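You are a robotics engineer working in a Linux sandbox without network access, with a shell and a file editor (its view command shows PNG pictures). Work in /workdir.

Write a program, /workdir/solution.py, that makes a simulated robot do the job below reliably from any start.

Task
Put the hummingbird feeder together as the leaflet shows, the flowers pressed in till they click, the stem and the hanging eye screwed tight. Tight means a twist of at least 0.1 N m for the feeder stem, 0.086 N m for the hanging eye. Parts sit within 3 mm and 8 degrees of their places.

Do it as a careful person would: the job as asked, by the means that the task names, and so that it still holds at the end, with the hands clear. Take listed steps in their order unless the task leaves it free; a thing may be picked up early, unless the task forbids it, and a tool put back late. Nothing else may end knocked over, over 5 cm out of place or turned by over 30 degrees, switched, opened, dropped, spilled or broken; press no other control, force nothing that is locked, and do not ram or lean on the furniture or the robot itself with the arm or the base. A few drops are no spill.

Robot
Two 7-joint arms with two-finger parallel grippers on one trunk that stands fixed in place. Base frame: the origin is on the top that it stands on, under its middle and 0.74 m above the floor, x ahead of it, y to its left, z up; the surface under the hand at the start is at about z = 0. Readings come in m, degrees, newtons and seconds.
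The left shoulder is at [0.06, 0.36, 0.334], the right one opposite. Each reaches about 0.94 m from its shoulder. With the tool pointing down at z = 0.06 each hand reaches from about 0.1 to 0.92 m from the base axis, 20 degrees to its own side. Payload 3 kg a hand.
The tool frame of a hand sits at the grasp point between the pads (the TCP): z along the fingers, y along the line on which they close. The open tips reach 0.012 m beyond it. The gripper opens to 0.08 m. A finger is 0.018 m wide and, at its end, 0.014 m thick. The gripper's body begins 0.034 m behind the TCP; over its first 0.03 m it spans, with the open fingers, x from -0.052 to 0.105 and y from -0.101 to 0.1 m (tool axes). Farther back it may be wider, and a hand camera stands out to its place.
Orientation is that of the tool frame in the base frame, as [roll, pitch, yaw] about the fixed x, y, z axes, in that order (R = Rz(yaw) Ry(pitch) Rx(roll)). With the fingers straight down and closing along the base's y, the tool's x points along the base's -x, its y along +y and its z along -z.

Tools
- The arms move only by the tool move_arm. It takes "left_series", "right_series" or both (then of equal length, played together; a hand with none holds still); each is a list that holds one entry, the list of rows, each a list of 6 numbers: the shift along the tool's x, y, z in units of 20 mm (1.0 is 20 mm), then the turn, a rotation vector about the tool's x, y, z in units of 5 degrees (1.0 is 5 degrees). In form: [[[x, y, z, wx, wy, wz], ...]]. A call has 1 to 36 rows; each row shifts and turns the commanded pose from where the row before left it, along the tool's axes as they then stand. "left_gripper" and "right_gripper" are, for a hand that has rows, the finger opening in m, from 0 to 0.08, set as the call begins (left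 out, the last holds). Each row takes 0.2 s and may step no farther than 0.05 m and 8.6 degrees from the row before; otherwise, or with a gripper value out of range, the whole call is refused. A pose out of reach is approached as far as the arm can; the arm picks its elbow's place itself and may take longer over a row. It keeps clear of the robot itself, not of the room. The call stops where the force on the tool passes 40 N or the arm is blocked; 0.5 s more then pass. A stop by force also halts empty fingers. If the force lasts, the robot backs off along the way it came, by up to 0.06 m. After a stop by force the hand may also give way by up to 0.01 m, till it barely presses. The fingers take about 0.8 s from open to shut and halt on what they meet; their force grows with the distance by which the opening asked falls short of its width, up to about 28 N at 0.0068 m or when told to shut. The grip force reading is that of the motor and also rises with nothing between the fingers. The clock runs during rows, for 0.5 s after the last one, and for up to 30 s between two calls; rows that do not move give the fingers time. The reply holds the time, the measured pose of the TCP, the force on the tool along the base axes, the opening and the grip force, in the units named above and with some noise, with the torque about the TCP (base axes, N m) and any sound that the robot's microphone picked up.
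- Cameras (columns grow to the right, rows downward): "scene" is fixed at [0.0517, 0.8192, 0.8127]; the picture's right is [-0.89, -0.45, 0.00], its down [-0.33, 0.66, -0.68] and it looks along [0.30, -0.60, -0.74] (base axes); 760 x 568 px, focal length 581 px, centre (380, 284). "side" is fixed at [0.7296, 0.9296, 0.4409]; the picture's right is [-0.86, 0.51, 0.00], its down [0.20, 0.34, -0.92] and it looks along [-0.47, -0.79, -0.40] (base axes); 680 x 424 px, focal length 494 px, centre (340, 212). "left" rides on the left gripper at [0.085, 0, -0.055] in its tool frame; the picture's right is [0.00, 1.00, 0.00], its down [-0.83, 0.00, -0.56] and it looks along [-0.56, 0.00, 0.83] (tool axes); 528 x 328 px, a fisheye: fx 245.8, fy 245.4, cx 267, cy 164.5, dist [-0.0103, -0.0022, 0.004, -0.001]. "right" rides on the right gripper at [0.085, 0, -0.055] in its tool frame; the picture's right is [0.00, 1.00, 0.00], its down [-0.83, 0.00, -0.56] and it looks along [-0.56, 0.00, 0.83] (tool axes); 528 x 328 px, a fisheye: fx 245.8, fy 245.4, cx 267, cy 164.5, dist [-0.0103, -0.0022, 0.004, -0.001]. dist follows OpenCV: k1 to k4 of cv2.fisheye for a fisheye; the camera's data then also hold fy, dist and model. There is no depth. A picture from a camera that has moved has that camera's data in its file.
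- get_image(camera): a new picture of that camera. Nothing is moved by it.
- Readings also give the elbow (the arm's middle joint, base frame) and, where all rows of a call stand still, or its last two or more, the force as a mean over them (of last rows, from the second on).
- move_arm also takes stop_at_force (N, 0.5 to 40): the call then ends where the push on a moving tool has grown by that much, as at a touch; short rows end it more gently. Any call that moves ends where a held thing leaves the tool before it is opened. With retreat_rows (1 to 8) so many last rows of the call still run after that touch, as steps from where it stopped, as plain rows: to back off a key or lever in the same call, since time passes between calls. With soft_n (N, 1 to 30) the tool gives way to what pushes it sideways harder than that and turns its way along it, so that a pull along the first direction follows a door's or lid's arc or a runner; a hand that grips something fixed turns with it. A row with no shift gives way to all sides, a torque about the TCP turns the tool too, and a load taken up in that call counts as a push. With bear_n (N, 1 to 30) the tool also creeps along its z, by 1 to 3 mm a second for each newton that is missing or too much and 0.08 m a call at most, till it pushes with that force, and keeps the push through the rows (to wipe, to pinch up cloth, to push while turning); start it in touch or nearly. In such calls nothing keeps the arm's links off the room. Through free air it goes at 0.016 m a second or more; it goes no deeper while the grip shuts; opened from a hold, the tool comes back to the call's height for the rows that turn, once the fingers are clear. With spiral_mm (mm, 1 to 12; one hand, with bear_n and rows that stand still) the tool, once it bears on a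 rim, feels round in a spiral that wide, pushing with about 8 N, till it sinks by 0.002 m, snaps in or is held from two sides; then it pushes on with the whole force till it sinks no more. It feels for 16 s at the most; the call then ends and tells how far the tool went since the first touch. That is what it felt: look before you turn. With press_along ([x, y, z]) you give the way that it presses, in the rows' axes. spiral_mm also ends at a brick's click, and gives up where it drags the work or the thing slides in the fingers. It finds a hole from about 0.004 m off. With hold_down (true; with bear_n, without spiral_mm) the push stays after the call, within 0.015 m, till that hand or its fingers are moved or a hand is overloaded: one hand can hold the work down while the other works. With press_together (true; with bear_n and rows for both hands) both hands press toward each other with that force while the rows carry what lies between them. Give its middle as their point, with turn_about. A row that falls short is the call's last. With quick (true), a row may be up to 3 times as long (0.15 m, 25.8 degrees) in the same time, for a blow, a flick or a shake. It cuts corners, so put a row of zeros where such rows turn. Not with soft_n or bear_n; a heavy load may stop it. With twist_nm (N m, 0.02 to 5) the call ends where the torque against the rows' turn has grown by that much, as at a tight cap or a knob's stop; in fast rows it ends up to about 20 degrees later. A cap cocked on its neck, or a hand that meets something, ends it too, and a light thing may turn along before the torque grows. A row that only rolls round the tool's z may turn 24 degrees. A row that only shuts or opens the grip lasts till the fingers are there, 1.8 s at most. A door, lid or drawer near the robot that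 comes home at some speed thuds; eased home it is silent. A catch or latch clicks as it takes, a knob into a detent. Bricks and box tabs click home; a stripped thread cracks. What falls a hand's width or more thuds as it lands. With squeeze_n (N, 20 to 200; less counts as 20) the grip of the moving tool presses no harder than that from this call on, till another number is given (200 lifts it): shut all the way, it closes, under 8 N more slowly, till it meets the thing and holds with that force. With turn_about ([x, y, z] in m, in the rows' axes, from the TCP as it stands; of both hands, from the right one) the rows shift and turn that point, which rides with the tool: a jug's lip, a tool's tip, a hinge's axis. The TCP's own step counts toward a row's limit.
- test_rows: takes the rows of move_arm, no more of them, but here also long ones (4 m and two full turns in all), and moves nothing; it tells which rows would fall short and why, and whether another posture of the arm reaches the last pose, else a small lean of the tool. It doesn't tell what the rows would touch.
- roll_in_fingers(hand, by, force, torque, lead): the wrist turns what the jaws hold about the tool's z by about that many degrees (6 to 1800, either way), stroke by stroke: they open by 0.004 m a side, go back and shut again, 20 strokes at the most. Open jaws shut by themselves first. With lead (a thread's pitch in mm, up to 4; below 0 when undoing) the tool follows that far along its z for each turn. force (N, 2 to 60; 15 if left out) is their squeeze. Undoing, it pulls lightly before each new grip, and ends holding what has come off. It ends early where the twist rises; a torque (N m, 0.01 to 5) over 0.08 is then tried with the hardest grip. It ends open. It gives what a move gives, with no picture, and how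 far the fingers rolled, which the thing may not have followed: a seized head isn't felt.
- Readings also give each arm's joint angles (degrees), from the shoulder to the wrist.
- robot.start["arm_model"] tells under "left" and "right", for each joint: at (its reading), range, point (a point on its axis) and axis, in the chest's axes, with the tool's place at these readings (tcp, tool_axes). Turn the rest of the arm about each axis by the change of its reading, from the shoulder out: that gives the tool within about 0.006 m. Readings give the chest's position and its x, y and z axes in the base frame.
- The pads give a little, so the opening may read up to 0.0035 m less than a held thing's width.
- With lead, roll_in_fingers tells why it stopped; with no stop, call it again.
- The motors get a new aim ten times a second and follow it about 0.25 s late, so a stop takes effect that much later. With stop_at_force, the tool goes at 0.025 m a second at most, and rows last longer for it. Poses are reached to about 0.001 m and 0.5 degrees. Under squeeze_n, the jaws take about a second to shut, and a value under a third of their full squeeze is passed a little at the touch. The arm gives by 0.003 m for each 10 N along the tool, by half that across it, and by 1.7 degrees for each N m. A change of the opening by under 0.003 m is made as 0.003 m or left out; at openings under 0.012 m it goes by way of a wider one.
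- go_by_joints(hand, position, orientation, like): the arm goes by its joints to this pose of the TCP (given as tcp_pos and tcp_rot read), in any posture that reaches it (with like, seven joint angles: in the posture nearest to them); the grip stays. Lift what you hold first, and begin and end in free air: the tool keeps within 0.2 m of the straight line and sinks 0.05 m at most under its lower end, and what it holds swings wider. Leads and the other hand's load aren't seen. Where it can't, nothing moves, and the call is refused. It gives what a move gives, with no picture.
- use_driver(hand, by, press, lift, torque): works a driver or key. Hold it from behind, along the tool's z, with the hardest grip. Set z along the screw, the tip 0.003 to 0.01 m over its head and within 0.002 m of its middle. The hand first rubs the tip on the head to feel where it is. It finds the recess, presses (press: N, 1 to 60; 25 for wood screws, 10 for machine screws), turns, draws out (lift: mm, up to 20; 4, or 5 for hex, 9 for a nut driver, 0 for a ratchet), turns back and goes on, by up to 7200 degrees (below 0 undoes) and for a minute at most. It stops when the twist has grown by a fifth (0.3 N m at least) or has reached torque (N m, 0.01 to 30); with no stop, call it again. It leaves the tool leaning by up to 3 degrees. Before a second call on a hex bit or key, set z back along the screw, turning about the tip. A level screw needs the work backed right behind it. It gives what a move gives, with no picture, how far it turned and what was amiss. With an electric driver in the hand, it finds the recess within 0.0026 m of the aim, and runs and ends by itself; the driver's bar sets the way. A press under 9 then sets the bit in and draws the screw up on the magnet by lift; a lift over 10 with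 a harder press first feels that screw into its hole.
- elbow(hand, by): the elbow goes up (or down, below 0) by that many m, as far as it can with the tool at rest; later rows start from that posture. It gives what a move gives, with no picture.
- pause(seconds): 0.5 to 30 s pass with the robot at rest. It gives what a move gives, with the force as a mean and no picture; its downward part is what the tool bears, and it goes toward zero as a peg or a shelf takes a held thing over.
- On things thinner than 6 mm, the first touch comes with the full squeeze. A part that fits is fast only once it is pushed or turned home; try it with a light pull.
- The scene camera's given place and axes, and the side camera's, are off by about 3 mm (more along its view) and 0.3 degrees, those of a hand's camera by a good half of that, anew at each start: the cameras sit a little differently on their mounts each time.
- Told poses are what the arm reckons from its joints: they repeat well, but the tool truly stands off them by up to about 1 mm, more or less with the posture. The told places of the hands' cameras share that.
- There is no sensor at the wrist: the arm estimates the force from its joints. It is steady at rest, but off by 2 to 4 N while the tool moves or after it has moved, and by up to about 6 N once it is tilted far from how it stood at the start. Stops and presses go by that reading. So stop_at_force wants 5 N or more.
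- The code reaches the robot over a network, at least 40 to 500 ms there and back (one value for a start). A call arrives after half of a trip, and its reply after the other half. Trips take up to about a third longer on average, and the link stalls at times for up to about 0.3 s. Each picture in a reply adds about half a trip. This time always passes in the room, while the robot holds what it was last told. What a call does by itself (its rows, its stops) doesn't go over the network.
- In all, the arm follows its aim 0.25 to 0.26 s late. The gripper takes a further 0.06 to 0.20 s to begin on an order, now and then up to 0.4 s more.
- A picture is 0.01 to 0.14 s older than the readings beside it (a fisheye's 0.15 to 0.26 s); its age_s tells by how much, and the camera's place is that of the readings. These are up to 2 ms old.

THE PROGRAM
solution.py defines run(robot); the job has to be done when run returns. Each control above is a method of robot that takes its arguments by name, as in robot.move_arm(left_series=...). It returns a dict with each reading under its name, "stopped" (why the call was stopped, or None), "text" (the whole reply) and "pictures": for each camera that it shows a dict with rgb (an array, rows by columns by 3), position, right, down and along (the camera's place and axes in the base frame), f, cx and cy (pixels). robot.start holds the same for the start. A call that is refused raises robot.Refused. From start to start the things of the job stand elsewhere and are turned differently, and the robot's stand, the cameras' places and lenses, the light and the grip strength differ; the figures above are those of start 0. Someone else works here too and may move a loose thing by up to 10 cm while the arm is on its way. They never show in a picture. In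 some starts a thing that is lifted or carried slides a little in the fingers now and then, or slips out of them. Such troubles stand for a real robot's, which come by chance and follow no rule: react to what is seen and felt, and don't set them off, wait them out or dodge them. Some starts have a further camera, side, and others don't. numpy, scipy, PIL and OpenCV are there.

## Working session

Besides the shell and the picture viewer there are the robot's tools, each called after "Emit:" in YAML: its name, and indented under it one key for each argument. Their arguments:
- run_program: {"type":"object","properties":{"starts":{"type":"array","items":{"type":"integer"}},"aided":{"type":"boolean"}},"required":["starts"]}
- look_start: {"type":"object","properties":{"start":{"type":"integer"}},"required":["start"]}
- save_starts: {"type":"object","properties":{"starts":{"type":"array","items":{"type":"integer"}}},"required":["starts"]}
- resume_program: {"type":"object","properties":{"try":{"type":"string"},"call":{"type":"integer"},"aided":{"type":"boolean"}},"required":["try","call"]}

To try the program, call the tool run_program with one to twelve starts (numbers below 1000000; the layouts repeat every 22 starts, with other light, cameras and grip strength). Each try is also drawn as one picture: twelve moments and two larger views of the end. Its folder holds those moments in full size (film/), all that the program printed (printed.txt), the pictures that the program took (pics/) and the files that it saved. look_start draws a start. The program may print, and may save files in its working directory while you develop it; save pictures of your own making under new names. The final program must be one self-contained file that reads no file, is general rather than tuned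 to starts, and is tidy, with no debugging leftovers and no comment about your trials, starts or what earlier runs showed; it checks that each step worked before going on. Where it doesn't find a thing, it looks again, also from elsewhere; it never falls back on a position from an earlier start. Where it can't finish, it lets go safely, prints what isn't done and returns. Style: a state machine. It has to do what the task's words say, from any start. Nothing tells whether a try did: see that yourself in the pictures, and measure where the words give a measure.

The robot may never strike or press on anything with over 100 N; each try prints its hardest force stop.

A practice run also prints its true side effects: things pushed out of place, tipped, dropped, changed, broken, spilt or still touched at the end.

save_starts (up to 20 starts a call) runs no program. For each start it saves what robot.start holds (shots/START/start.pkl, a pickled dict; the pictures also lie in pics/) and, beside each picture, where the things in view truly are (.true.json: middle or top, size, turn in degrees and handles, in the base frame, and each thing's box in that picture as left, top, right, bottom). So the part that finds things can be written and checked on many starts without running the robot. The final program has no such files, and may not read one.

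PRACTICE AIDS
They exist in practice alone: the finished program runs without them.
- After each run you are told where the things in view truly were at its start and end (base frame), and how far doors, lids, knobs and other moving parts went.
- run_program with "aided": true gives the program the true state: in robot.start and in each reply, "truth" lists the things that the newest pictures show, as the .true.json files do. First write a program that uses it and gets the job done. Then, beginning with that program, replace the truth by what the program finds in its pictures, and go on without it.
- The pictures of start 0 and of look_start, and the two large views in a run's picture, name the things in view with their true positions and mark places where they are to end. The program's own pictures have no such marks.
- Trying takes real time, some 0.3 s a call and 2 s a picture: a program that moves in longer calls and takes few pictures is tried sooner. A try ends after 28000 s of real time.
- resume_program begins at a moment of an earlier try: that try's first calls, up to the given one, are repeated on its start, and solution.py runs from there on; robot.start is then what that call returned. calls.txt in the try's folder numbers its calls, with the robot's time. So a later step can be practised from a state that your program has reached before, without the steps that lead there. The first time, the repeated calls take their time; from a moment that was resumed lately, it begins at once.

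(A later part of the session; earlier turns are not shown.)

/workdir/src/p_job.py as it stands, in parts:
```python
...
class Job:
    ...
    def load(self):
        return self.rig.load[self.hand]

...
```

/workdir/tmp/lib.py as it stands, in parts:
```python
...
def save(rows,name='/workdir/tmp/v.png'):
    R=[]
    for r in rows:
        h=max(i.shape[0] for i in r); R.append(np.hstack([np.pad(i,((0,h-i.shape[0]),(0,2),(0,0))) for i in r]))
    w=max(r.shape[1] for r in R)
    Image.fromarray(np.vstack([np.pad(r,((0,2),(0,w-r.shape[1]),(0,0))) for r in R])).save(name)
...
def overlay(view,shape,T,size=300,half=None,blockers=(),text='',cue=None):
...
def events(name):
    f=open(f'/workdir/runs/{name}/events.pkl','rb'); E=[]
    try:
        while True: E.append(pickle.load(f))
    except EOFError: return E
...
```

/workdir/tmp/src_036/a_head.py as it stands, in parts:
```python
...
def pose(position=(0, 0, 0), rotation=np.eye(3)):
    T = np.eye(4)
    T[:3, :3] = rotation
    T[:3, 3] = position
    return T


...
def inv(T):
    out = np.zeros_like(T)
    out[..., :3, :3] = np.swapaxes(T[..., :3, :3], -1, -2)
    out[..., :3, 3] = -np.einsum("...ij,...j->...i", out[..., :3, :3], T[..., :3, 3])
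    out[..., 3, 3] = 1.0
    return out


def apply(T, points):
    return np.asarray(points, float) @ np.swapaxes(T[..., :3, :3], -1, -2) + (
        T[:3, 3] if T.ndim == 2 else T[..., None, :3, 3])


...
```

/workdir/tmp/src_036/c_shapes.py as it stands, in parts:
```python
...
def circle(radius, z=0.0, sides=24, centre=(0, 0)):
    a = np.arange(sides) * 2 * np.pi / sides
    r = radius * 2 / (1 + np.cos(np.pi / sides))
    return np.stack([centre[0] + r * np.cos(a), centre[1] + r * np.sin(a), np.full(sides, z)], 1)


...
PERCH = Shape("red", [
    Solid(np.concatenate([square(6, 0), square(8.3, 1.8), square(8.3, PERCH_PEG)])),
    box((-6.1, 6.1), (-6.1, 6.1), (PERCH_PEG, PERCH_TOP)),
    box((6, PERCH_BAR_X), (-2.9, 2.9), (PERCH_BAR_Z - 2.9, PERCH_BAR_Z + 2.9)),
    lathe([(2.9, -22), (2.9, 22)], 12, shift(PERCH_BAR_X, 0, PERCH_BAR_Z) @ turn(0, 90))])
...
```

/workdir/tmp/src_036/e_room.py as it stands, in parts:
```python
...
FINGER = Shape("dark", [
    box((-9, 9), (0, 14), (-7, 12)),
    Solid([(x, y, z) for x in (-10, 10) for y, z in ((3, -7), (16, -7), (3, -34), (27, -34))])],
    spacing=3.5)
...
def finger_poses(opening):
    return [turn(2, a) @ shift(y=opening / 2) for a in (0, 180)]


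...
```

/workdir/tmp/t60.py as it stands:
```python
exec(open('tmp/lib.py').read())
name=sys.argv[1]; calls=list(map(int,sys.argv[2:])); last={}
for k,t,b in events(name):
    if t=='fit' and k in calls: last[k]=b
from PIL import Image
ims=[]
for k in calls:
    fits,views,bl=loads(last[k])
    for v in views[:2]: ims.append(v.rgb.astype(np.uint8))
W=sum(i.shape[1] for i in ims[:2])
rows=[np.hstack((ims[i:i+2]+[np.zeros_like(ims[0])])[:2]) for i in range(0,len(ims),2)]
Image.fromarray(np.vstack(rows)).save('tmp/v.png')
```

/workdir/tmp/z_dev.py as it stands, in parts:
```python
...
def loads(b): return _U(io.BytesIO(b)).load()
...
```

```bash
cd /workdir; cat src/k_arms.py src/m_rig.py; python tmp/t60.py 040_start340 204 207 210
```

```text
# --------------------------------------------------------------------------------------------
# The robot's controls, in poses
# --------------------------------------------------------------------------------------------

class Arms:
    """Sends moves and keeps the newest readings."""

    def __init__(self, robot):
        self.robot, self.reply = robot, robot.start
        self.readings = dict(robot.start)
        self.aim = {hand: self.tool(hand) for hand in HANDS}
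        self.resting, self.clicks = True, 0
        self.mount = {hand: calibrate_camera(robot.start["pictures"][hand], self.opening(hand))
                      for hand in HANDS}

    def call(self, control, **arguments):
        try:
            self.reply = getattr(self.robot, control)(**arguments)
        except self.robot.Refused as refusal:
            raise Setback(f"{control} was refused: {refusal}") from None
        self.readings.update(self.reply)
        self.resting = control in ("pause", "get_image")
        self.clicks += any(sound in self.reply.get("heard", "") for sound in ("snap", "click"))
        return self.reply

    def tool(self, hand):
        R = Rotation.from_euler("xyz", self.readings[hand + "_tcp_rot"], degrees=True).as_matrix()
        return pose(self.readings[hand + "_tcp_pos"], R)

    def joints(self, hand):
        return np.array(self.readings[hand + "_joint angles"], float)

    def opening(self, hand):
        return float(np.clip(self.readings[hand + "_finger_gap"], 0, WIDE_OPEN))

    def force(self, hand):
        return np.array(self.readings[hand + "_ft_force"], float)

    def series(self, hand, poses):
        rows = []
        for A, B in zip([self.aim[hand]] + poses, poses):
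            D = inv(A) @ B
            rows.append([*(D[:3, 3] / 0.02), *(np.degrees(rotvec(D[:3, :3])) / 5)])
        return {hand + "_series": [np.round(rows, 5).tolist()]}

    def play(self, hand, poses, opening=None, **options):
        """Takes the tool through these poses; tells whether the move ran to its end."""
        if opening is not None:
            options[hand + "_gripper"] = float(np.clip(opening, 0, WIDE_OPEN))
        reply = self.call("move_arm", **self.series(hand, poses), **options)
        short = reply["stopped"] or "out of reach" in reply["text"]
        self.aim[hand] = self.tool(hand) if short else poses[-1]
        return not short

    def line(self, hand, T, step=0.03, **options):
        distance = gap_between(self.aim[hand], T)[0]
        return self.play(hand, between(self.aim[hand], T, max(step, distance / 30)), **options)

    def grip(self, hand, opening):
        self.play(hand, [self.aim[hand]], opening)

    def shut(self, hand, squeeze=200):
        self.play(hand, [self.aim[hand]], 0.0, squeeze_n=squeeze)

    def relax(self, hand):
        """Takes back whatever the tool presses with."""
        self.line(hand, self.tool(hand))

    def press(self, hand, depth):
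        """Aims straight down, that far below where the tool stands."""
        aim = self.aim[hand]
        self.line(hand, moved(aim, UP * (self.tool(hand)[2, 3] - depth - aim[2, 3])), step=1.5 * MM)

    def wrist_room(self, hand, way):
        """By how many degrees the tool can still roll about its z, forward (1) or back (-1)."""
        low, high = JOINT_RANGE[6] + (14, -14)
        now = self.joints(hand)[6]
        return max(high - now if (way > 0) == (hand == "right") else now - low, 1.0)

    def wind(self, hand, axis, degrees, pitch=0.0, step=15):
        """Turns the tool clockwise about the vertical through this point, sinking with the pitch,
        and keeps off where the arm would fall short; tells by how many degrees it got."""
        start = self.aim[hand]
        angles = np.linspace(0, degrees, int(abs(degrees) / step) + 2)[1:]
        poses = [moved(wound(start, axis, a), -UP * pitch * a / 360) for a in angles]
        verdict = self.call("test_rows", **self.series(hand, poses))["text"]
        short = re.search(r"fall short: row (\d+)", verdict)
        self.play(hand, poses[:max(int(short[1]) - 2, 0)] or [start] if short else poses)
        got = heading(start[:, 1]) - heading(self.aim[hand][:, 1])
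        return degrees / 2 + wrap(got - degrees / 2)

    def swing(self, hand, joints):
        """Goes to this posture by the joints; tells whether the robot agreed to."""
        T = tool_pose(hand, joints)
        try:
            reply = self.call("go_by_joints", hand=hand, position=T[:3, 3].tolist(),
                              orientation=np.array(roll_pitch_yaw(T)).tolist(),
                              like=np.asarray(joints).tolist())
        except Setback:
            return False
        self.aim[hand] = self.tool(hand) if reply["stopped"] else T
        return True

    def pause(self, seconds=0.5):
        self.call("pause", seconds=seconds)

    def picture(self, hand):
        if not self.resting:
            self.pause()
        return self.call("get_image", camera=hand)["pictures"][hand]


# --------------------------------------------------------------------------------------------
# The arms in the room: safe moves and looks
# --------------------------------------------------------------------------------------------

PARKING = {"left": (0.3, 0.58), "right": (0.3, -0.58)}
AS_TAKEN, SLID = (0.8, 0.8, 0.6, 0.6, 0.6, 3), (2, 0.5, 2, 0.8, 6, 3)


def overlook(x, y, yaw=0):
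    """The tool pose whose camera looks down on this place from high up."""
    return (shift(x, y, 0.46) @ turn(2, yaw) @ turn(1, CAMERA_SLANT - 5) @ DOWN
            @ pose(-CAMERA_MOUNT[:3, 3]))


class Load:
    """A thing in a hand, its pose in the tool frame now and as it was taken, and the opening that
    held it at first."""

    def __init__(self, thing, T, width):
        self.thing, self.T, self.taken, self.width = thing, T, T, width
        self.setbacks = 0

    def body(self):
        return self.thing.part.shape, self.T

    def expect(self, tool, T, sigma):
        """A fit that expects the thing at this pose in the tool frame. The spin of a part that is
        nearly round is never well known."""
        part = self.thing.part
        fit = Fit(part.shape, tool @ T, sigma, tool[:3, :3])
        if 0 < part.period < 360:
            fit.stiffness[3:, 3:] @= np.eye(3) - 0.85 * np.outer(fit.T[:3, 2], fit.T[:3, 2])
        return fit

    def fit(self, tool):
        """A fit that expects the thing to sit in the fingers as it was taken."""
        fit = self.expect(tool, self.taken, AS_TAKEN)
        fit.T = tool @ self.T
        return fit


class Rig:
    def __init__(self, robot):
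        self.arms, self.world = Arms(robot), World()
        self.load = dict.fromkeys(HANDS)
        self.shunned = {hand: [] for hand in HANDS}
        self.failed_grips, self.layings = [], []
        self.parking = {}
        for hand in HANDS:
            options = postures(hand, overlook(*PARKING[hand]))
            self.parking[hand] = Reach(options[np.argmin(posture_cost(options))], 0.0)

    def hand_bodies(self, hand):
        T, load = self.arms.tool(hand), self.load[hand]
        return hand_shapes(T, self.arms.opening(hand)) + (
            [(load.body()[0], T @ load.T)] if load else [])

    def space(self, hand, without=(), other_joints=None, other_opening=WIDE_OPEN):
        """The room for this arm, with the other one as it stands, or in the given posture."""
        other = OTHER[hand]
        if other_joints is None:
            other_joints, bodies = self.arms.joints(other), self.hand_bodies(other)
        else:
            bodies = hand_shapes(tool_pose(other, other_joints), other_opening)
        return Space(hand, self.world.obstacles(without), self.world.wall,
                     robot_balls(other, other_joints, WIDE_OPEN)[0], bodies)

    def own_space(self, hand, without=()):
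        """The room for this arm once the other one is parked."""
        return self.space(hand, without, self.parking[OTHER[hand]].joints)

    def dislike(self, hand):
        """A cost for postures like those to which no way was found."""
        return lambda joints: sum(5.0 * (np.abs(joints - bad).max(axis=1) < 30)
                                  for bad in self.shunned[hand])

    def reach(self, space, start, ends=(), opening=WIDE_OPEN, load=None, **options):
        return find_reach(space, self.arms.joints(space.hand), start, list(ends), opening, load,
                          self.dislike(space.hand), **options)

    def viewpoint(self, space, point, choices, screens, penalty=None):
        return find_view(space, self.arms.joints(space.hand), point, choices, screens, penalty,
                         self.dislike(space.hand))

    def try_travel(self, hand, reach):
        """Goes through free air to the posture of the reach; tells whether there was a way."""
        arms, load = self.arms, self.load[hand]
        if np.abs(reach.joints - arms.joints(hand)).max() < 1:
            return True
        refused = []
        while len(refused) < 4:
            route = find_route(self.space(hand), arms.joints(hand), reach.joints,
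                               arms.opening(hand), load and load.body(), refused)
            if route is None:
                break
            for goal in route:
                leg = np.array([arms.joints(hand), goal])
                if not all(self.swing(hand, joints) for joints in short_legs(hand, *leg)):
                    refused.append(leg)
                    break
            else:
                return True
        self.shunned[hand].append(reach.joints)
        return False

    def travel(self, hand, reach):
        if reach is None or not self.try_travel(hand, reach):
            raise NoWay(f"the {hand} arm has no way for its next move")

    def swing(self, hand, joints):
        """Goes to the posture by the joints; tells whether the robot agreed to."""
        if not self.arms.swing(hand, joints):
            return False
        self.check_hold(hand)
        if self.arms.reply["stopped"]:
            raise Setback(f"the {hand} arm was stopped: {self.arms.reply['stopped']}")
        return True

    def check_hold(self, hand):
        load = self.load[hand]
        if load and self.arms.opening(hand) < min(0.4 * load.width, 2 * MM):
            self.load[hand] = None
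            raise Setback(f"the {load.thing.part.name} has left the fingers")

    def is_parked(self, hand):
        return gap_between(self.arms.tool(hand), overlook(*PARKING[hand]))[0] < 0.01

    def park(self, hand):
        """Takes the arm out of the way; if the other one blocks it, that one goes first."""
        if not self.is_parked(hand) and not self.try_travel(hand, self.parking[hand]):
            self.travel(OTHER[hand], self.parking[OTHER[hand]])
            self.travel(hand, self.parking[hand])

    def look(self, hand):
        """A picture of that hand's camera, taken at rest."""
        arms, other = self.arms, OTHER[hand]
        picture = arms.picture(hand)
        blockers = [(PALM_BODY, arms.tool(hand)), (PALM, arms.tool(other)), *FIXTURES,
                    *((FINGER_SHADOW, arms.tool(h) @ F)
                      for h in HANDS for F in finger_poses(arms.opening(h)))]
        balls = np.concatenate([robot_balls(h, arms.joints(h), WIDE_OPEN)[0] for h in HANDS])
        return View(picture, arms.tool(hand) @ arms.mount[hand], blockers, balls)Traceback (most recent call last):
  File "/workdir/tmp/t60.py", line 8, in <module>
    fits,views,bl=loads(last[k])
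                        ~~~~^^^
KeyError: 204
```

```bash
cd /workdir; cat tmp/t60.py; cat tmp/lib.py | head -70; cat src/g_parts.py; python - <<'E'
import json
s=json.load(open('/workdir/shots/10/pics/000_scene.true.json')) if False else None
E
ls runs/040_start340 | head -30
```

```text
exec(open('tmp/lib.py').read())
name=sys.argv[1]; calls=list(map(int,sys.argv[2:])); last={}
for k,t,b in events(name):
    if t=='fit' and k in calls: last[k]=b
from PIL import Image
ims=[]
for k in calls:
    fits,views,bl=loads(last[k])
    for v in views[:2]: ims.append(v.rgb.astype(np.uint8))
W=sum(i.shape[1] for i in ims[:2])
rows=[np.hstack((ims[i:i+2]+[np.zeros_like(ims[0])])[:2]) for i in range(0,len(ims),2)]
Image.fromarray(np.vstack(rows)).save('tmp/v.png')
import glob,pickle,time,sys,json
for _f in sorted(glob.glob('/workdir/src/[a-y]_*.py')): exec(compile(open(_f).read(),_f,'exec'))
from PIL import Image
np.set_printoptions(precision=3,suppress=True,linewidth=200)
def save(rows,name='/workdir/tmp/v.png'):
    R=[]
    for r in rows:
        h=max(i.shape[0] for i in r); R.append(np.hstack([np.pad(i,((0,h-i.shape[0]),(0,2),(0,0))) for i in r]))
    w=max(r.shape[1] for r in R)
    Image.fromarray(np.vstack([np.pad(r,((0,2),(0,w-r.shape[1]),(0,0))) for r in R])).save(name)
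def grid(ims,cols,name='/workdir/tmp/v.png'): save([ims[i:i+cols] for i in range(0,len(ims),cols)],name)
def overlay(view,shape,T,size=300,half=None,blockers=(),text='',cue=None):
    rows=contour_rows(shape,T,view,blockers,2)
    c=view.project(apply(T,shape.middle))
    uv=view.project(rows[:,:3])
    if half is None: half=max(np.abs(uv-c).max()+6,12) if len(uv) else 60
    s=size/(2*half); M=np.array([[s,0,size/2-s*c[0]],[0,s,size/2-s*c[1]]])
    src=(255*(view.rgb/255)**0.8) if cue is None else np.dstack([view.cue(cue)*255]*3)
    im=cv2.warpAffine(src.astype(np.uint8),M,(size,size),flags=cv2.INTER_CUBIC)
    for p,r in zip(uv,rows):
        q=(M@[*p,1]*16).round().astype(int)
        cv2.circle(im,tuple(q),14,(0,255,0) if r[7]>0.3 and abs(r[6])<1 else (0,80,255),-1,cv2.LINE_AA,4)
    cv2.putText(im,text,(2,12),0,0.42,(255,255,255),1)
    return im
def start(n): return pickle.load(open(f'/workdir/shots/{n}/start.pkl','rb'))
def data(name): 
    D=pickle.load(open(f'/workdir/runs/{name}/shots.pkl','rb')); return D

def mkview(s):
    h=s['hand'];o=HANDS[h=='left'];T=s['pose'][h]
    bl=[(PALM_BODY,T)]+[(FINGER_SHADOW,T@F) for F in finger_poses(s['gap'][h])]+hand_shapes(s['pose'][o],s['gap'][o])+FIXTURES
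    return View(s['pic'],T@s['mount'],bl,np.concatenate([robot_balls(k,s['q'][k],0.08)[0] for k in HANDS]))
exec(open('/workdir/tmp/z_dev.py').read())
def events(name):
    f=open(f'/workdir/runs/{name}/events.pkl','rb'); E=[]
    try:
        while True: E.append(pickle.load(f))
    except EOFError: return E
def state(name,n,tag='state'):
    return loads(next(b for k,t,b in events(name) if k==n and tag in t and t.startswith('state')))
def showfits(name,calls,size=220,cols=6):
    ims=[]
    for k,t,b in events(name):
        if t=='fit' and k in calls:
            fits,views,bl=loads(b)
            for f in fits:
                for v in views[:2]: ims.append(overlay(v,f.shape,f.T,size,blockers=list(bl)+[(o.shape,o.T) for o in fits if o is not f],text=str(k)))
    grid(ims,cols)
exec(open('/workdir/tmp/fake.py').read())
def survey_views(name):
    """the views of the first survey, rebuilt from the saved pictures"""
    E=events(name); return loads(next(b for k,t,b in E if t=='survey'))
def pic_view(name,file,job):
    def cam(f):
        j=json.load(open(f'/workdir/runs/{name}/pics/{f}.json')); return j,pose(j['position'],np.array([j['right'],j['down'],j['along']]).T)
    h=file.split('_')[1]; first=state(name,0); j0,C0=cam('000_'+h); j,C=cam(file)
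    T=C@inv(C0)@first.arms.tool(h); T=pose(T[:3,3],Rotation.from_matrix(T[:3,:3]).as_matrix())
    j['rgb']=np.array(Image.open(f'/workdir/runs/{name}/pics/{file}.png').convert('RGB'))
    return View(j,T@job.arms.mount[h],[(PALM_BODY,T),*FIXTURES,*((FINGER_SHADOW,T@F) for F in finger_poses(0.08))])
def hand_pics(name): return [f[:-4] for f in sorted(os.listdir(f'/workdir/runs/{name}/pics')) if f.endswith(('left.png','right.png')) and not f.startswith('000')]


# --------------------------------------------------------------------------------------------
# The parts of the kit and the ways to hold them
# --------------------------------------------------------------------------------------------

class Grip:
    """The tool's pose in the frame of the part, the width between the pads, and a rating. With a
    fitting grip the part can be seated; it still holds if the tool stays back by spare."""

    def __init__(self, T, width, cost, fitting, spare):
        self.T, self.width, self.cost, self.fitting, self.spare = T, width, cost, fitting, spare

    def backed(self, by):
        return Grip(self.T @ shift(z=-by), self.width, self.cost + 80 * by, self.fitting, 0.0)


def grips(at, width, spins, leans, cost=0.0, fitting=False, back=None, spare=4, skew=np.eye(4)):
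    """Grips that come down the z axis of the frame at (mm) and close along its y, spun about
    that z and leaning about that y. With back, the finger tips stay that far above its origin."""
    found = []
    for spin, lean in product(spins, leans):
        T = turn(1, lean) @ DOWN @ shift(z=-3 * MM * abs(np.sin(np.radians(lean))))
        if back is not None:
            T[2, 3] = (back + max(-12 * T[2, 2], -4) + 9 * abs(T[2, 0])) * MM
        T = pose(at[:3, 3] * MM, at[:3, :3]) @ turn(2, spin) @ T @ skew
        found.append(Grip(T, width * MM, cost + 0.25 * (min(abs(lean), 60) / 45) ** 2, fitting,
                          spare * MM))
    return found


def orientations(period, step, most_tilt):
    """Turns that cover all the ways in which a part with this symmetry about z can lie."""
    count = int(41253 / step ** 2)
    tilts = np.degrees(np.arccos(np.linspace(1, -1, count)))
    leanings = (turn(2, np.arange(count) * 137.508) @ turn(1, tilts)
                @ turn(2, np.arange(count) * -137.508))[tilts <= most_tilt]
    rolls = turn(2, np.arange(0, max(period, 1), step))
    return (leanings[:, None] @ rolls).reshape(-1, 4, 4)


class Part:
    """A kind of part. Its outline is the same after a turn of period degrees about its z (0: any
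    turn); twists are the turns that only its holes tell apart."""

    def __init__(self, name, shape, period, holds, step=15, most_tilt=180, twists=(), slide=0.0):
        self.name, self.shape, self.period, self.grips = name, shape, period, holds
        self.turns = orientations(period, step, most_tilt)[:, :3, :3].astype(np.float32)
        self.twists = twists
        self.slide = slide * MM
        self.cell = max(np.linalg.norm(s.corners - shape.middle, axis=1).max()
                        for s in shape.solids) / 14
        self.dots = (thinned(np.concatenate([s.surface(self.cell) for s in shape.solids]),
                             0.8 * self.cell) - shape.middle).astype(np.float32)


ALL_ROUND, BOTH_WAYS, SIDES = range(0, 360, 15), (0, 180), (0, 90, 180, 270)
COARSE_ROUND = range(0, 360, 30)
FLIP = turn(0, 180)
BAR = shift(PERCH_BAR_X, 0, PERCH_BAR_Z)

BASINS = Part("feeder basin", BASIN, 90, grips(
    shift(z=BASIN_RIM), 16, SIDES, range(-30, 31, 15), back=4), 30, 0)

PERCHES = Part("perch", PERCH, 360, [
    *grips(shift(z=PERCH_PEG), 12.2, BOTH_WAYS, range(-48, 49, 8), 0, True, 1.5, 8),
    *grips(shift(z=PERCH_PEG) @ FLIP, 8.3, SIDES, range(-90, 91, 15), 0.1, back=3.5),
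    *grips(shift(z=26), 12.2, BOTH_WAYS, (-180, -150, -120, -90, -70, 70, 90, 120, 150), 0.4),
    *(grip for side in (-90, 90) for grip in grips(
        BAR @ turn(0, side), 5.8, range(0, 360, 45), range(-75, 76, 25), 0.3, back=6, spare=7)),
    *grips(BAR, 44, BOTH_WAYS, range(-180, 180, 20), 1.2, spare=9)])

FLOWERS = Part("feeding flower", FLOWER, 60, [
    *grips(shift(z=FLOWER_DISC), 13.4, ALL_ROUND, range(-50, 51, 10), fitting=True, back=0.8),
    *grips(shift(z=FLOWER_PEG) @ FLIP, 8, COARSE_ROUND, range(-90, 91, 15), 0.1, back=1),
    *grips(shift(z=FLOWER_DISC), 13.4, COARSE_ROUND, (-90, -70, 70, 90), 0.5, back=0.8)])

COVERS = Part("feeder cover", COVER, 0, grips(
    shift(z=COVER_PLATE), 34, ALL_ROUND, range(-40, 41, 10), fitting=True, back=2), 7, 45,
    turn(2, np.arange(0, 90, 3)))

STEMS = Part("feeder stem", STEM, 0, [
    *grips(shift(z=STEM_TOP - 24), 5.8, ALL_ROUND, (0,), fitting=True),
    *grips(shift(z=STEM_COLLAR - 30), 11.6, ALL_ROUND, (-120, -105, -90, 90, 105, 120))], 5)

GUARDS = Part("rain guard", GUARD, 0, [
    *grips(shift(z=GUARD_DOME), 29.8, ALL_ROUND, (-48, 48), fitting=True, back=2),
    *grips(shift(z=GUARD_DOME), 29.8, ALL_ROUND, (-24, 0, 24), 1.0, True, 2)],
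    most_tilt=0, slide=38)

BEADS = Part("bead", BEAD, 0, [
    *(grip for at in (np.eye(4), shift(z=BEAD_TOP) @ FLIP) for grip in grips(
        at, 24.8, COARSE_ROUND, (-20, 0, 20), fitting=at[2, 2] > 0, back=2)),
    *grips(shift(z=BEAD_TOP / 2), 24.8, COARSE_ROUND, (-90, -60, 60, 90), 0.3),
    *grips(shift(z=BEAD_TOP / 2) @ turn(0, 90), 18, (0,), COARSE_ROUND, 0.3)],
    twists=orientations(0, 12, 90), slide=20)

MOATS = Part("ant moat", MOAT, 0, [
    *grips(np.eye(4), 51.6, ALL_ROUND, range(-30, 31, 15), fitting=True, back=6),
    *grips(shift(z=MOAT_RIM) @ FLIP, 51.2, COARSE_ROUND, (-30, 0, 30), 0.1, back=10),
    *grips(shift(z=14), 51.4, COARSE_ROUND, (-120, -90, -60, 60, 90, 120), 0.2)], slide=5)

EYES = Part("hanging eye", EYE, 180, [
    *grips(shift(z=EYE_NUT), 4.2, BOTH_WAYS, (0,), fitting=True, back=2.5),
    *grips(shift(z=EYE_NUT) @ FLIP, 24, COARSE_ROUND, range(-120, 121, 15), back=0.5),
    *grips(shift(z=EYE_RING_Z + 3), 4.2, BOTH_WAYS, (-90, -60, -30, 30, 60, 90), 0.5)])


class Thread:
    """How many turns a part takes, the grips to run it down with, and those to tighten it with.
    The pads slip at about the squeeze times half the width that they hold, and that has to be
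    well over the twist that counts as tight: 0.3 N m at the stem's collar and at the eye's nut."""

    def __init__(self, turns, running, firm):
        self.degrees, self.running, self.firm = 360.0 * turns, running, firm


PITCH, SQUEEZE = 0.9 * MM, 28
EYE_NUT_GRIPS = grips(shift(z=EYE_NUT - 1.5), 24, COARSE_ROUND, (0,), spare=0)
EYE_THREAD = Thread(6, EYE_NUT_GRIPS, EYE_NUT_GRIPS)
STEM_THREAD = Thread(4, grips(shift(z=STEM_TOP - 22), 5.8, COARSE_ROUND, (0,), spare=0),
                     grips(shift(z=STEM_COLLAR - 1.6), 21.4, ALL_ROUND, (50, 60), spare=0))


class Step:
    """A step of the leaflet: the part goes to each of the places, given in the frame of the base.
    It may be spun by these turns. Depth above its seat it first could touch, and entered above
    it, it can no longer fall off (all in mm)."""

    def __init__(self, part, base, places, spins, depth, entered, thread=None):
        self.part, self.base, self.spins, self.thread = part, base, spins, thread
        self.places = [pose(T[:3, 3] * MM, T[:3, :3]) for T in places]
        self.depth, self.entered = depth * MM, entered * MM


ANY_SPIN = list(turn(2, np.arange(0, 360, 20)))
FLOWER_SINKS = 8.0
GUARD_SEAT = 46.0
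BEAD_SEAT = GUARD_SEAT + GUARD_TOP
MOAT_SEAT = BEAD_SEAT + BEAD_TOP
EYE_SEAT = 142.7

STEPS = [
    Step(PERCHES, BASIN, PERCH_SEATS, [np.eye(4)], PERCH_PEG, 13),
    Step(COVERS, BASIN, [shift(z=BASIN_RIM)], QUARTERS, STUD_TOP - BASIN_RIM, 17),
    Step(FLOWERS, COVER, [Q @ shift(PORT_RADIUS, 0, COVER_PLATE - FLOWER_SINKS) for Q in QUARTERS],
         ANY_SPIN, FLOWER_SINKS + 1, 5.5),
    Step(STEMS, COVER, [shift(z=POST_TOP - BASIN_RIM)], ANY_SPIN, STUD_TOP - POST_TOP, 6,
         STEM_THREAD),
    Step(GUARDS, STEM, [shift(z=GUARD_SEAT)], ANY_SPIN, STEM_TOP - GUARD_SEAT, 67),
    Step(BEADS, STEM, [shift(z=BEAD_SEAT)], ANY_SPIN, STEM_TOP - BEAD_SEAT, 48),
    Step(MOATS, STEM, [shift(z=MOAT_SEAT)], ANY_SPIN, STEM_TOP - MOAT_SEAT, 31),
    Step(EYES, MOAT, [shift(z=EYE_SEAT - MOAT_SEAT)], ANY_SPIN, STEM_TOP - EYE_SEAT, 6.9,
         EYE_THREAD)]
calls.txt
events.pkl
film
film.png
log.txt
moves.txt
pics
printed.txt
solution.py
texts.txt
```

```bash
cd /workdir; cat src/n_choose.py
```

```text
# --------------------------------------------------------------------------------------------
# Choosing grips, seats and meeting places
# --------------------------------------------------------------------------------------------

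STANDOFF = 0.07
HOVER = 0.04
WITHDRAW = 0.045
PINCH_LEANS = [(0, 0), (-22, 0), (22, 0), (-40, 0), (40, 0), (-55, 0),
               *product((0, -25, -48), (-14, 14))]
MEETING_POINTS = [(0.44, 0.0, 0.33), (0.5, 0.0, 0.39)]


class Plan:
    """A hand, the posture in which it starts, its opening, and what else a move needs."""

    def __init__(self, hand, reach, cost, opening, **more):
        self.hand, self.reach, self.cost, self.opening = hand, reach, cost, opening
        self.__dict__.update(more)


def shoulder(hand):
    return sided(hand, pose(SHOULDER))[:2, 3]


def openings(width):
    """The openings with which to come at something this wide, and their costs."""
    return [(round(min(width + 2 * slack * MM, WIDE_OPEN), 4), cost)
            for slack, cost in ((8, 0.0), (4.5, 0.15), (2.5, 0.45))]


def way_in(T):
    return np.array([T @ shift(z=-back) for back in (0, 0.012, 0.03)])


def own_gap(part, poses, opening):
    return shape_gap(carried(poses, hand_skin(round(opening, 4))), [(part.shape, np.eye(4))]).min()


@lru_cache(maxsize=None)
def is_sound(part, grip):
    """Whether the fingers get to this grip and shut without meeting the part elsewhere."""
    return (own_gap(part, way_in(grip.T), openings(grip.width)[-1][0]) > 0
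            and own_gap(part, grip.T, grip.width + 1.2 * MM) > 0)


def pinches(thing):
    """Grips from all sides above that catch whatever of the part comes between the pads."""
    shape, found = thing.part.shape, []
    cloud = apply(thing.T, shape.cloud)
    cores = thinned(np.array([shape.middle] + [solid.middle for solid in shape.solids]), 0.012)
    for core, yaw, (pitch, roll) in product(cores, range(0, 360, 15), PINCH_LEANS):
        T = pose(apply(thing.T, core)) @ turn(2, yaw) @ turn(1, pitch) @ turn(0, roll) @ DOWN
        tips = apply(T, [(x, y, 0.012) for x in (-0.009, 0.009) for y in (-0.032, 0.032)])
        T = T @ shift(z=min(0, (tips[:, 2].min() - cloud[:, 2].min() - 2 * MM) / -T[2, 2]))
        local = apply(inv(T), cloud)
        local = local[(np.abs(local[:, 0]) < 9.5 * MM) & (local[:, 2] < 12 * MM)]
        if len(local) < 30:
            continue
        low, high = local[:, 1].min(), local[:, 1].max()
        a, b = (local[np.abs(local[:, 1] - y) < 0.5 * MM].mean(axis=0) for y in (low, high))
        skew = angle(b - a, (0, 1, 0))
        if skew < 35 and max(a[2], b[2]) < 10 * MM and high - low < 0.06:
            found.append(Grip(inv(thing.T) @ T @ shift(y=(low + high) / 2), round(high - low, 3),
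                              0.02 * skew + 30 * max(abs(a[0]), abs(b[0])), False, 3 * MM))
    return found


def as_takeable(space, thing, grip):
    """The grip as it can be taken where the thing lies, as (added cost, grip, opening), or None."""
    last, narrowest = grip.backed(grip.spare), openings(grip.width)[-1][0]
    if space.hand_gap([thing.T @ last.T], narrowest)[0] < 0 or not is_sound(thing.part, grip):
        return None
    variants = [(grip.backed(by), opening, cost) for opening, cost in openings(grip.width)
                for by in np.linspace(0, grip.spare, 4)]
    for variant, opening, cost in sorted(variants, key=lambda v: v[0].cost + v[2]):
        gap = space.hand_gap(way_in(thing.T @ variant.T), opening).min()
        if gap > 1.0 * MM:
            return variant.cost - grip.cost + cost + 80 * max(0.004 - gap, 0), variant, opening
    return None


def ranked_grips(rig, thing, candidates):
    """The grips from above as (cost, cost of the best posture, hand, grip), the handiest first.
    Those like one that has failed come last."""
    found = []
    for grip in candidates:
        T = thing.T @ grip.T
        if T[2, 2] > -0.3 or apply(T, PALM.corners)[:, 2].min() < 0 or shoulder_gap(T) < 0:
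            continue
        for hand in HANDS:
            failures = sum(hand == other and np.less(gap_between(T, F), (0.015, 25)).all()
                           for other, F in rig.failed_grips)
            found.append((grip.cost + 0.3 * (angle(T[:3, 2], -UP) / 45) ** 2 + 2 * failures,
                          posture_cost(postures(hand, T, step=10)).min(initial=np.inf), hand, grip))
    return sorted((option for option in found if option[1] < np.inf),
                  key=lambda option: option[0] + 2 * option[1])


def lifted(T, rise=0.07):
    return moved(T, UP * rise)


def ways_onward(rig, thing):
    """What can be done with the thing once it is taken, the best first: (the planner for that,
    a function that gives the grips, how many grips are enough to compare)."""
    every = thing.part.grips
    fitting = [grip for grip in every if grip.fitting]
    laying = [(plan_laying, lambda: every + pinches(thing) if thing.small else every, 4)]
    if rig.world.stuck and thing.part is not STEMS:
        return laying
    ways = [(plan_sweep, lambda: fitting[::4], 1) if rig.world.stuck
            else (plan_seat, lambda: fitting, 6)]
    if thing.T[2, 2] < 0.5 or not thing.small or rig.layings:
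        ways.append((plan_meeting, lambda: every, 2))
    return ways + laying


def plan_fetch(rig, step, thing):
    """The best way to take the thing: to seat it at once, or else to hand it over, or else to
    lay it down in the open; the stem may serve as a rake. The plan's onward tells which."""
    spaces = {hand: rig.own_space(hand, [thing]) for hand in HANDS}
    on_feeder = np.linalg.norm((thing.centre - rig.world.basin[:3, 3])[:2]) < 0.02
    best, rise = None, max(0.07, on_feeder * (step.depth + 0.02))
    for number, (onward, candidates, enough) in enumerate(ways_onward(rig, thing)):
        tried = 0
        for cost, posture, hand, grip in ranked_grips(rig, thing, candidates()):
            cost += 3 * number + 2 * len(rig.layings) * (onward is plan_laying)
            if tried > (enough if best and best.cost < 6 + 3 * number else 30) or (
                    best and cost + 2 * posture + 0.8 > best.cost):
                break
            room = as_takeable(spaces[hand], thing, grip)
            if room is None:
                continue
            cost, grip, opening = cost + room[0], *room[1:]
            T = thing.T @ grip.T
            reach = rig.reach(spaces[hand], T @ shift(z=-STANDOFF), [T, lifted(T, rise)])
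            if reach is None or (best and cost + reach.cost + 0.5 > best.cost):
                continue
            tried += 1
            then = onward(rig, step, hand, Load(thing, inv(grip.T), grip.width))
            if then and (best is None or cost + reach.cost + then.cost < best.cost):
                best = Plan(hand, reach, cost + reach.cost + then.cost, opening, grip=grip,
                            onward=onward, rise=rise)
        if best and best.cost < 6 + 3 * number:
            break
    return best


def release_pose(rig, step, seat, load, space):
    """How far above its seat the part has to be let go, and with which opening; None if the
    hand finds no room there."""
    for slide in np.arange(0, step.part.slide + MM, 3 * MM):
        T = moved(seat @ inv(load.T), UP * slide)
        for opening, cost in openings(load.width)[1:]:
            gap = space.hand_gap(way_in(T), opening).min()
            if gap > 0.3 * MM and space.hand_gap([T], round(load.width, 4))[0] > 0.3 * MM:
                return slide, opening, cost + 25 * slide + 40 * max(0.004 - gap, 0)
    return None


def plan_seat(rig, step, hand, load):
    """The best free place and spin at which this hand can seat its load."""
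    world, space = rig.world, rig.own_space(hand, [load.thing])
    base = world.base(step)
    places = [place @ spin for place in world.free_places(step) for spin in step.spins]
    natural = turn(2, heading(base[:2, 3] - shoulder(hand))) @ DOWN
    from_watcher = unit(base[:2, 3] - shoulder(OTHER[hand]))
    places.sort(key=lambda place: gap_between(base @ place @ inv(load.T), natural)[1])
    best, tried = None, 0
    for place in places[::max(1, len(places) // 24)]:
        release = release_pose(rig, step, base @ place, load, space)
        if release is None:
            continue
        slide, opening, cost = release
        T = base @ place @ inv(load.T)
        end = moved(T, UP * slide)
        cost += 1.5 * max(T[:2, 2] @ from_watcher - 0.2, 0)
        reach = rig.reach(space, moved(T, UP * (step.depth + HOVER)),
                          [end, end @ shift(z=-WITHDRAW)], load.width, load.body())
        if reach:
            tried += 1
            if best is None or cost + reach.cost < best.cost:
                best = Plan(hand, reach, cost + reach.cost, opening, place=place, slide=slide)
            if tried > 3:
                break
    return best


def second_grips(load):
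    """The fitting grips that another hand can take on a held part, as (cost, grip, opening)."""
    part, found = load.thing.part, []
    first = inv(load.T)
    loose = round(load.width + 9 * MM, 4)
    holder = hand_shapes(first, load.width) + [
        body for T in way_in(first) for body in hand_shapes(T, loose)]
    for grip in sorted(part.grips, key=lambda grip: grip.cost):
        if grip.fitting and angle(grip.T[:3, 2], first[:3, 2]) > 60 and grip.cost < 0.2:
            grip, opening = grip.backed(1 * MM), openings(grip.width)[1][0]
            gap = shape_gap(carried(way_in(grip.T), hand_skin(opening)), holder).min()
            if gap > 1.0 * MM and shape_gap(carried(grip.T, PALM_BALLS), holder) > -0.01:
                found.append((grip.cost + 100 * max(0.004 - gap, 0), grip, opening))
    return sorted(found, key=lambda option: option[0])


def plan_meeting(rig, step, giver, load):
    """Where both hands meet, and how the other one takes the part so that it can seat it."""
    taker, best, tried = OTHER[giver], None, 0
    spaces = {hand: rig.own_space(hand, [load.thing]) for hand in HANDS}
    onward = plan_laying if rig.world.stuck else plan_seat
    across = np.array([0.0, 1.0 if giver == "right" else -1.0, 0.0])
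    for cost, grip, opening in second_grips(load)[:12]:
        seat = onward(rig, step, taker, Load(load.thing, inv(grip.T), grip.width))
        if seat is None:
            continue
        first, second = inv(load.T)[:3, 2], grip.T[:3, 2]
        pair = frame(grip.T[:3, 3], first - second, first + second + 1e-3 * grip.T[:3, 0])
        for point, swing in product(MEETING_POINTS, range(0, 360, 45)):
            if abs(wrap(swing - 45)) > 45 and angle(first, second) < 140:
                continue
            part_pose = frame(point, across, turn(1, -swing)[:3, :3] @ -UP) @ inv(pair)
            give, take = part_pose @ inv(load.T), part_pose @ grip.T
            giving = rig.reach(spaces[giver], give, [give @ shift(z=-STANDOFF)], load.width,
                               load.body(), least=0.015)
            if giving is None or (best and cost + seat.cost + giving.cost > best.cost):
                continue
            space = rig.space(taker, [load.thing], giving.joints, load.width)
            taking = rig.reach(space, take @ shift(z=-STANDOFF), [take], opening)
            total = taking and cost + seat.cost + giving.cost + taking.cost
            if taking and (best is None or total < best.cost):
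                best = Plan(taker, taking, total, opening, grip=grip, giving=giving)
        tried += 1
        if best and tried > 1:
            break
    return best


def elbow_room(space, xy, radius):
    """How much room is left at these places round a thing of that radius, and a hand above it."""
    rooms = [shape_gap(np.column_stack([xy, np.tile((z, needed), (len(xy), 1))])[:, None],
                       FIXTURES + space.obstacles) for z, needed in ((0.01, radius), (0.12, 0.06))]
    return np.minimum(*rooms)


def plan_laying(rig, step, hand, load):
    """A new place in the open where this hand can lay its load down, and where the other hand
    gets to it too. A large part is laid as it lay before, if that can be done."""
    world, space, shape = rig.world, rig.own_space(hand, [load.thing]), load.thing.part.shape
    xy = np.mgrid[0.2:0.56:0.03, world.ends[0] + 0.12:world.ends[1] - 0.12:0.03].reshape(2, -1).T
    room = elbow_room(space, xy, shape.radius)
    own, other = (np.linalg.norm(xy - shoulder(h), axis=1) for h in (hand, OTHER[hand]))
    costs = (-30 * room + 4 * np.abs(own - 0.45) + np.linalg.norm(xy - load.thing.centre[:2], axis=1)
             + 8 * np.maximum(other - 0.66, 0) * (not world.stuck)
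             + sum(np.linalg.norm(xy - place, axis=1) < 0.05 for place in rig.layings))
    as_taken, opening = load.thing.T @ inv(load.T), openings(load.width)[1][0]
    places = [*np.argsort(costs + 20 * (room < 5 * MM))[:12], *np.argsort(costs)[:60]]
    options = product(places, [T for T in (as_taken, DOWN) if T[2, 2] < -0.3], (0, 90, -90, 180))
    if not load.thing.small:
        options = sorted(options, key=lambda option: option[1] is DOWN)
    for index, attitude, spin in options:
        T = turn(2, heading(xy[index] - shoulder(hand)) + spin - heading(-attitude[:, 0])) @ attitude
        T = moved(T, np.append(xy[index] - apply(T @ load.T, shape.middle)[:2], 0))
        lowest = min(apply(T @ load.T, shape.corners)[:, 2].min(),
                     apply(T, hand_skin(opening)[:, :3])[:, 2].min() - 2 * MM)
        T = moved(T, UP * (1.5 * MM - lowest))
        part = as_balls(apply(T @ load.T, shape.cloud), 4 * MM)
        if min(shape_gap(part, FIXTURES + space.obstacles),
               space.hand_gap(way_in(T), opening).min()) > 0:
            reach = rig.reach(space, lifted(T), [T, T @ shift(z=-WITHDRAW)], load.width, load.body())
            if reach and reach.cost < 3:
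                return Plan(hand, reach, reach.cost, opening, T=T)
    return None


def pushes(space, thing):
    """The straight pushes that take the thing to where there is more room for a hand, the best
    first, as (the room gained, the direction, the length)."""
    lengths, radius = np.arange(0, 0.131, 0.01), 0.8 * thing.part.shape.radius
    found = []
    for direction in range(0, 360, 15):
        xy = thing.centre[:2] + np.outer(lengths, turn(2, direction)[:2, 0])
        room = elbow_room(space, xy, radius)
        free = np.logical_and.accumulate(room > min(room[0], 0) - 2 * MM)
        ease = np.minimum.reduce([room + 0.025, xy[:, 0] - 0.06, *(
            np.linalg.norm(xy - shoulder(hand), axis=1) - 0.14 for hand in HANDS)])
        gains = (ease - ease[0] - 0.05 * lengths) * free
        found.append((gains.max(), direction, lengths[np.argmax(gains)]))
    return sorted((push for push in found if push[0] > 0.01), reverse=True)


def plan_sweep(rig, step, hand, load):
    """How the hand can push the stuck thing into the open with the nut of the stem that it holds.
    The nut's low edge aims a little inside of the thing's middle, so that the thing slides off
    outward if at all. A small thing that lies close behind it is pushed too."""
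    thing, best = rig.world.stuck, None
    heap = [other for other in rig.world.loose
            if other.small and np.linalg.norm(other.centre - thing.centre) < 0.05] or [thing]
    space, bodies = rig.own_space(hand, [load.thing, *heap]), [other.body() for other in heap]
    cloud = np.concatenate([apply(T, shape.cloud) for shape, T in bodies]) - thing.centre
    rake = as_balls(thinned(STEM.cloud, 4 * MM), 0)
    outward = turn(2, heading(thing.centre[:2] - shoulder(hand)))
    for gain, direction, length in pushes(rig.own_space(hand, [load.thing, thing]), thing)[:8]:
        way, across = turn(2, direction)[:3, :2].T
        behind = -(cloud[np.abs(cloud @ across) < 0.022] @ way).min()
        nut = (thing.centre - way * (behind + 0.02)) * (1, 1, 0)
        run_up = max(behind - 0.8 * thing.part.shape.radius, 0) + 0.008
        for share, lean, side, spin in product((1, 0.5, 0), (25, 42), (0, -35, 35, -70, 70), SIDES):
            leaning, sag = outward @ turn(2, side), 13 * MM * np.sin(np.radians(lean))
            cost = 40 * (0.07 - gain) + lean / 45 * (1 + max(leaning[:3, 0] @ way, 0)) + 1 - share
            if best and cost + 0.5 > best.cost:
                continue
            aside = -share * (sag * leaning[:3, 0] + 3 * MM * outward[:3, 0]) @ across
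            start = (pose(nut + aside * across + UP * (4 * MM + sag))
                     @ leaning @ turn(1, lean) @ turn(2, spin))
            ends = [start, moved(start, way * (run_up + length))]
            first, last = (T @ inv(load.T) for T in ends)
            if (min(space.room_gap(carried(np.array(between(*ends)), rake)).min(),
                    space.room_gap(carried(start, rake), bodies)) < 3 * MM
                    or space.hand_gap(between(first, last), round(load.width, 4)).min() < 5 * MM):
                continue
            poses = [lifted(first), first, last]
            reach = rig.reach(space, moved(poses[0], 0.04 * outward[:3, 0]), poses + [lifted(last)],
                              load.width, load.body())
            if reach and (best is None or cost + reach.cost < best.cost):
                best = Plan(hand, reach, cost + reach.cost, None, poses=poses,
                            goal=thing.centre + way * length)
    return best


def cramping(xy):
    """By how much these places are too close to the robot for working all round the feeder."""
    lacks = [0.3 - np.linalg.norm(xy - shoulder(hand), axis=-1) for hand in HANDS]
    return np.maximum(np.max([*lacks, 0.22 - np.linalg.norm(xy, axis=-1)], axis=0), 0)


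def plan_slide(rig):
    """How a hand can slide the basin by its post, straight to a less cramped place."""
    world, basin = rig.world, Thing((BASINS,), rig.world.basin)
    feeder = [BASIN, *world.seated]
    outline = apply(basin.T, thinned(np.concatenate(
        [BASIN.cloud, *(apply(place, PERCH.cloud) for place in STEPS[0].places)]), 0.01))
    lengths = np.arange(0, 0.121, 0.01)
    ways = turn(2, np.arange(0, 360, 10))[:, None, :3, 0] * lengths[:, None]
    room = shape_gap(as_balls(outline, 0) + np.insert(ways, 3, 0, axis=-1)[:, :, None],
                     FIXTURES + world.obstacles(feeder))
    free = np.logical_and.accumulate(room > min(room[0, 0], 0.02) - 2 * MM, axis=1)
    lacks = cramping(basin.T[:2, 3] + ways[..., :2])
    gains = (lacks[0, 0] - lacks - 0.4 * lengths) * free
    if gains.max() < 0.01:
        return None
    way, plans = ways.reshape(-1, 3)[np.argmax(gains)], []
    spaces = {hand: rig.own_space(hand, feeder) for hand in HANDS}
    for cost, _, hand, grip in ranked_grips(rig, basin, BASINS.grips)[:16]:
        T, opening = basin.T @ grip.T, openings(grip.width)[0][0]
        ends = [T, moved(T, way), moved(T, way) @ shift(z=-WITHDRAW)]
        reach = spaces[hand].hand_gap(between(*ends[:2]), opening).min() > 3 * MM and rig.reach(
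            spaces[hand], T @ shift(z=-STANDOFF), ends)
        if reach:
            plans.append(Plan(hand, reach, cost + reach.cost, opening, grip=grip, way=way))
    return min(plans, key=lambda plan: plan.cost, default=None)


def plan_turning(rig, thing, candidates):
    """The best way to get hold of a part on its thread, with room to turn it some way."""
    spaces = {hand: rig.own_space(hand, [thing]) for hand in HANDS}
    best, tried = None, 0
    for cost, _, hand, grip in ranked_grips(rig, thing, candidates):
        room = as_takeable(spaces[hand], thing, grip)
        T = thing.T @ grip.T
        way = [T, wound(T, thing.T[:3, 3], 70)]
        reach = room and spaces[hand].hand_gap(between(*way), room[2]).min() > 0 and rig.reach(
            spaces[hand], T @ shift(z=-STANDOFF), way)
        if reach:
            tried += 1
            cost += room[0] + reach.cost + 0.5 * rig.is_parked(hand)
            if best is None or cost < best.cost:
                best = Plan(hand, reach, cost, room[2], grip=grip)
            if tried > 7:
                break
    return best
```

```bash
cd /workdir; export OMP_NUM_THREADS=1 OPENBLAS_NUM_THREADS=1; sed -n '/^211 /,/^213 /p' runs/040_start340/texts.txt | grep -E "^2|right_" ; cat > tmp/t70.py <<'E'
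exec(open('tmp/lib.py').read())
name='040_start340'
print([(k,t) for k,t,b in events(name) if 200<k<216])
last={}
for k,t,b in events(name):
    if t=='fit' and k==210: f=b
fits,views,bl=loads(f)
fit=fits[0]; print(fit.T, fit.supports)
R=Rotation.from_euler('xyz',[-165.9,0.4,-15.3],degrees=True).as_matrix()
T=pose([0.1931,-0.4736,0.0221],R)
loc=apply(inv(T)@fit.T,PERCH.cloud)*1000
import matplotlib
E
python tmp/t70.py 2>&1 | tail -12; sed -n 1,212p src/c_shapes.py | grep -n -i -E "perch|finger|palm" 
```

```text
211 t: 332.1
right_tcp_pos: [0.1914, -0.4804, 0.051]
right_tcp_rot: [-165.9, 0.7, -15.1]
right_ft_force: [-1.7, -1.2, -0.3]
right_wrist_torque: [0.19, -0.14, 0.04]
right_finger_gap: 0.0517
right_gripper_force: 0.2
right_joint angles: [-60.8, 17.6, -7.1, 160.2, -143.7, -17.3, -88.7]
right_elbow: [0.136, -0.5169, 0.61]
212 t: 333.9
right_tcp_pos: [0.1931, -0.4736, 0.0221]
right_tcp_rot: [-165.9, 0.6, -15.2]
right_ft_force: [0.2, -1.1, -1.7]
right_wrist_torque: [0.23, 0.08, 0.09]
right_finger_gap: 0.0517
right_gripper_force: 0.0
right_joint angles: [-71.1, 23.6, 1.4, 160.3, -138.4, -10.7, -96.4]
right_elbow: [0.1271, -0.5511, 0.5911]
213 t: 335.4
[(207, 'state fetch'), (210, 'fit'), (214, 'state put_down'), (214, 'state put_down'), (214, 'state recover'), (215, 'state choose'), (215, 'state align')]
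[[-0.6   0.67 -0.44  0.21]
 [-0.54 -0.74 -0.39 -0.45]
 [-0.59  0.    0.81  0.  ]
 [ 0.    0.    0.    1.  ]] [0.93 0.91 0.87]
Traceback (most recent call last):
  File "/workdir/tmp/t70.py", line 12, in <module>
    import matplotlib
ModuleNotFoundError: No module named 'matplotlib'
137:PERCH_PEG, PERCH_TOP, PERCH_BAR_X, PERCH_BAR_Z = 18.2, 35.8, 30.0, 23.0
138:PERCH = Shape("red", [
139:    Solid(np.concatenate([square(6, 0), square(8.3, 1.8), square(8.3, PERCH_PEG)])),
140:    box((-6.1, 6.1), (-6.1, 6.1), (PERCH_PEG, PERCH_TOP)),
141:    box((6, PERCH_BAR_X), (-2.9, 2.9), (PERCH_BAR_Z - 2.9, PERCH_BAR_Z + 2.9)),
142:    lathe([(2.9, -22), (2.9, 22)], 12, shift(PERCH_BAR_X, 0, PERCH_BAR_Z) @ turn(0, 90))])
200:PERCH_SEATS = [Q @ shift(SOCKET_RADIUS, 0, SOCKET_TOP - PERCH_PEG) for Q in QUARTERS]
201:COVER_AND_PERCHES = Shape("red", [
203:    for T, solids in [(shift(z=BASIN_RIM), COVER.solids), *product(PERCH_SEATS, [PERCH.solids[1:]])]
```

```bash
cd /workdir; export OMP_NUM_THREADS=1 OPENBLAS_NUM_THREADS=1; sed -i 's/^import matplotlib//' tmp/t70.py; cat >> tmp/t70.py <<'E'
ims=[]
for a,b in ((1,2),(0,2),(0,1)):
    im=np.full((400,400,3),255,np.uint8)
    def P(p): return (int(200+p[a]*5),int(200+p[b]*5))
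    for p in loc: cv2.circle(im,P(p),1,(200,0,0) if abs(p[0])<9 else (255,170,170),-1)
    for g in (0.0517,0.016):
        for F in finger_poses(g):
            for p in apply(F,FINGER.cloud)*1000: cv2.circle(im,P(p),0,(0,0,0) if g>0.02 else (0,150,255),-1)
    for x in np.arange(-.04,.04,.002):
        for y in np.arange(-.04,.04,.002):
            p=apply(inv(T),np.array([T[0,3]+x,T[1,3]+y,0]))*1000
            if abs(p[3-a-b])<2 : cv2.circle(im,P(p),1,(0,200,0),-1)
    ims.append(im)
save([ims,[overlay(v,fit.shape,fit.T,400) for v in views[:3]]])
E
python tmp/t70.py | tail -2
```

```text
 [-0.59  0.    0.81  0.  ]
 [ 0.    0.    0.    1.  ]] [0.93 0.91 0.87]
```

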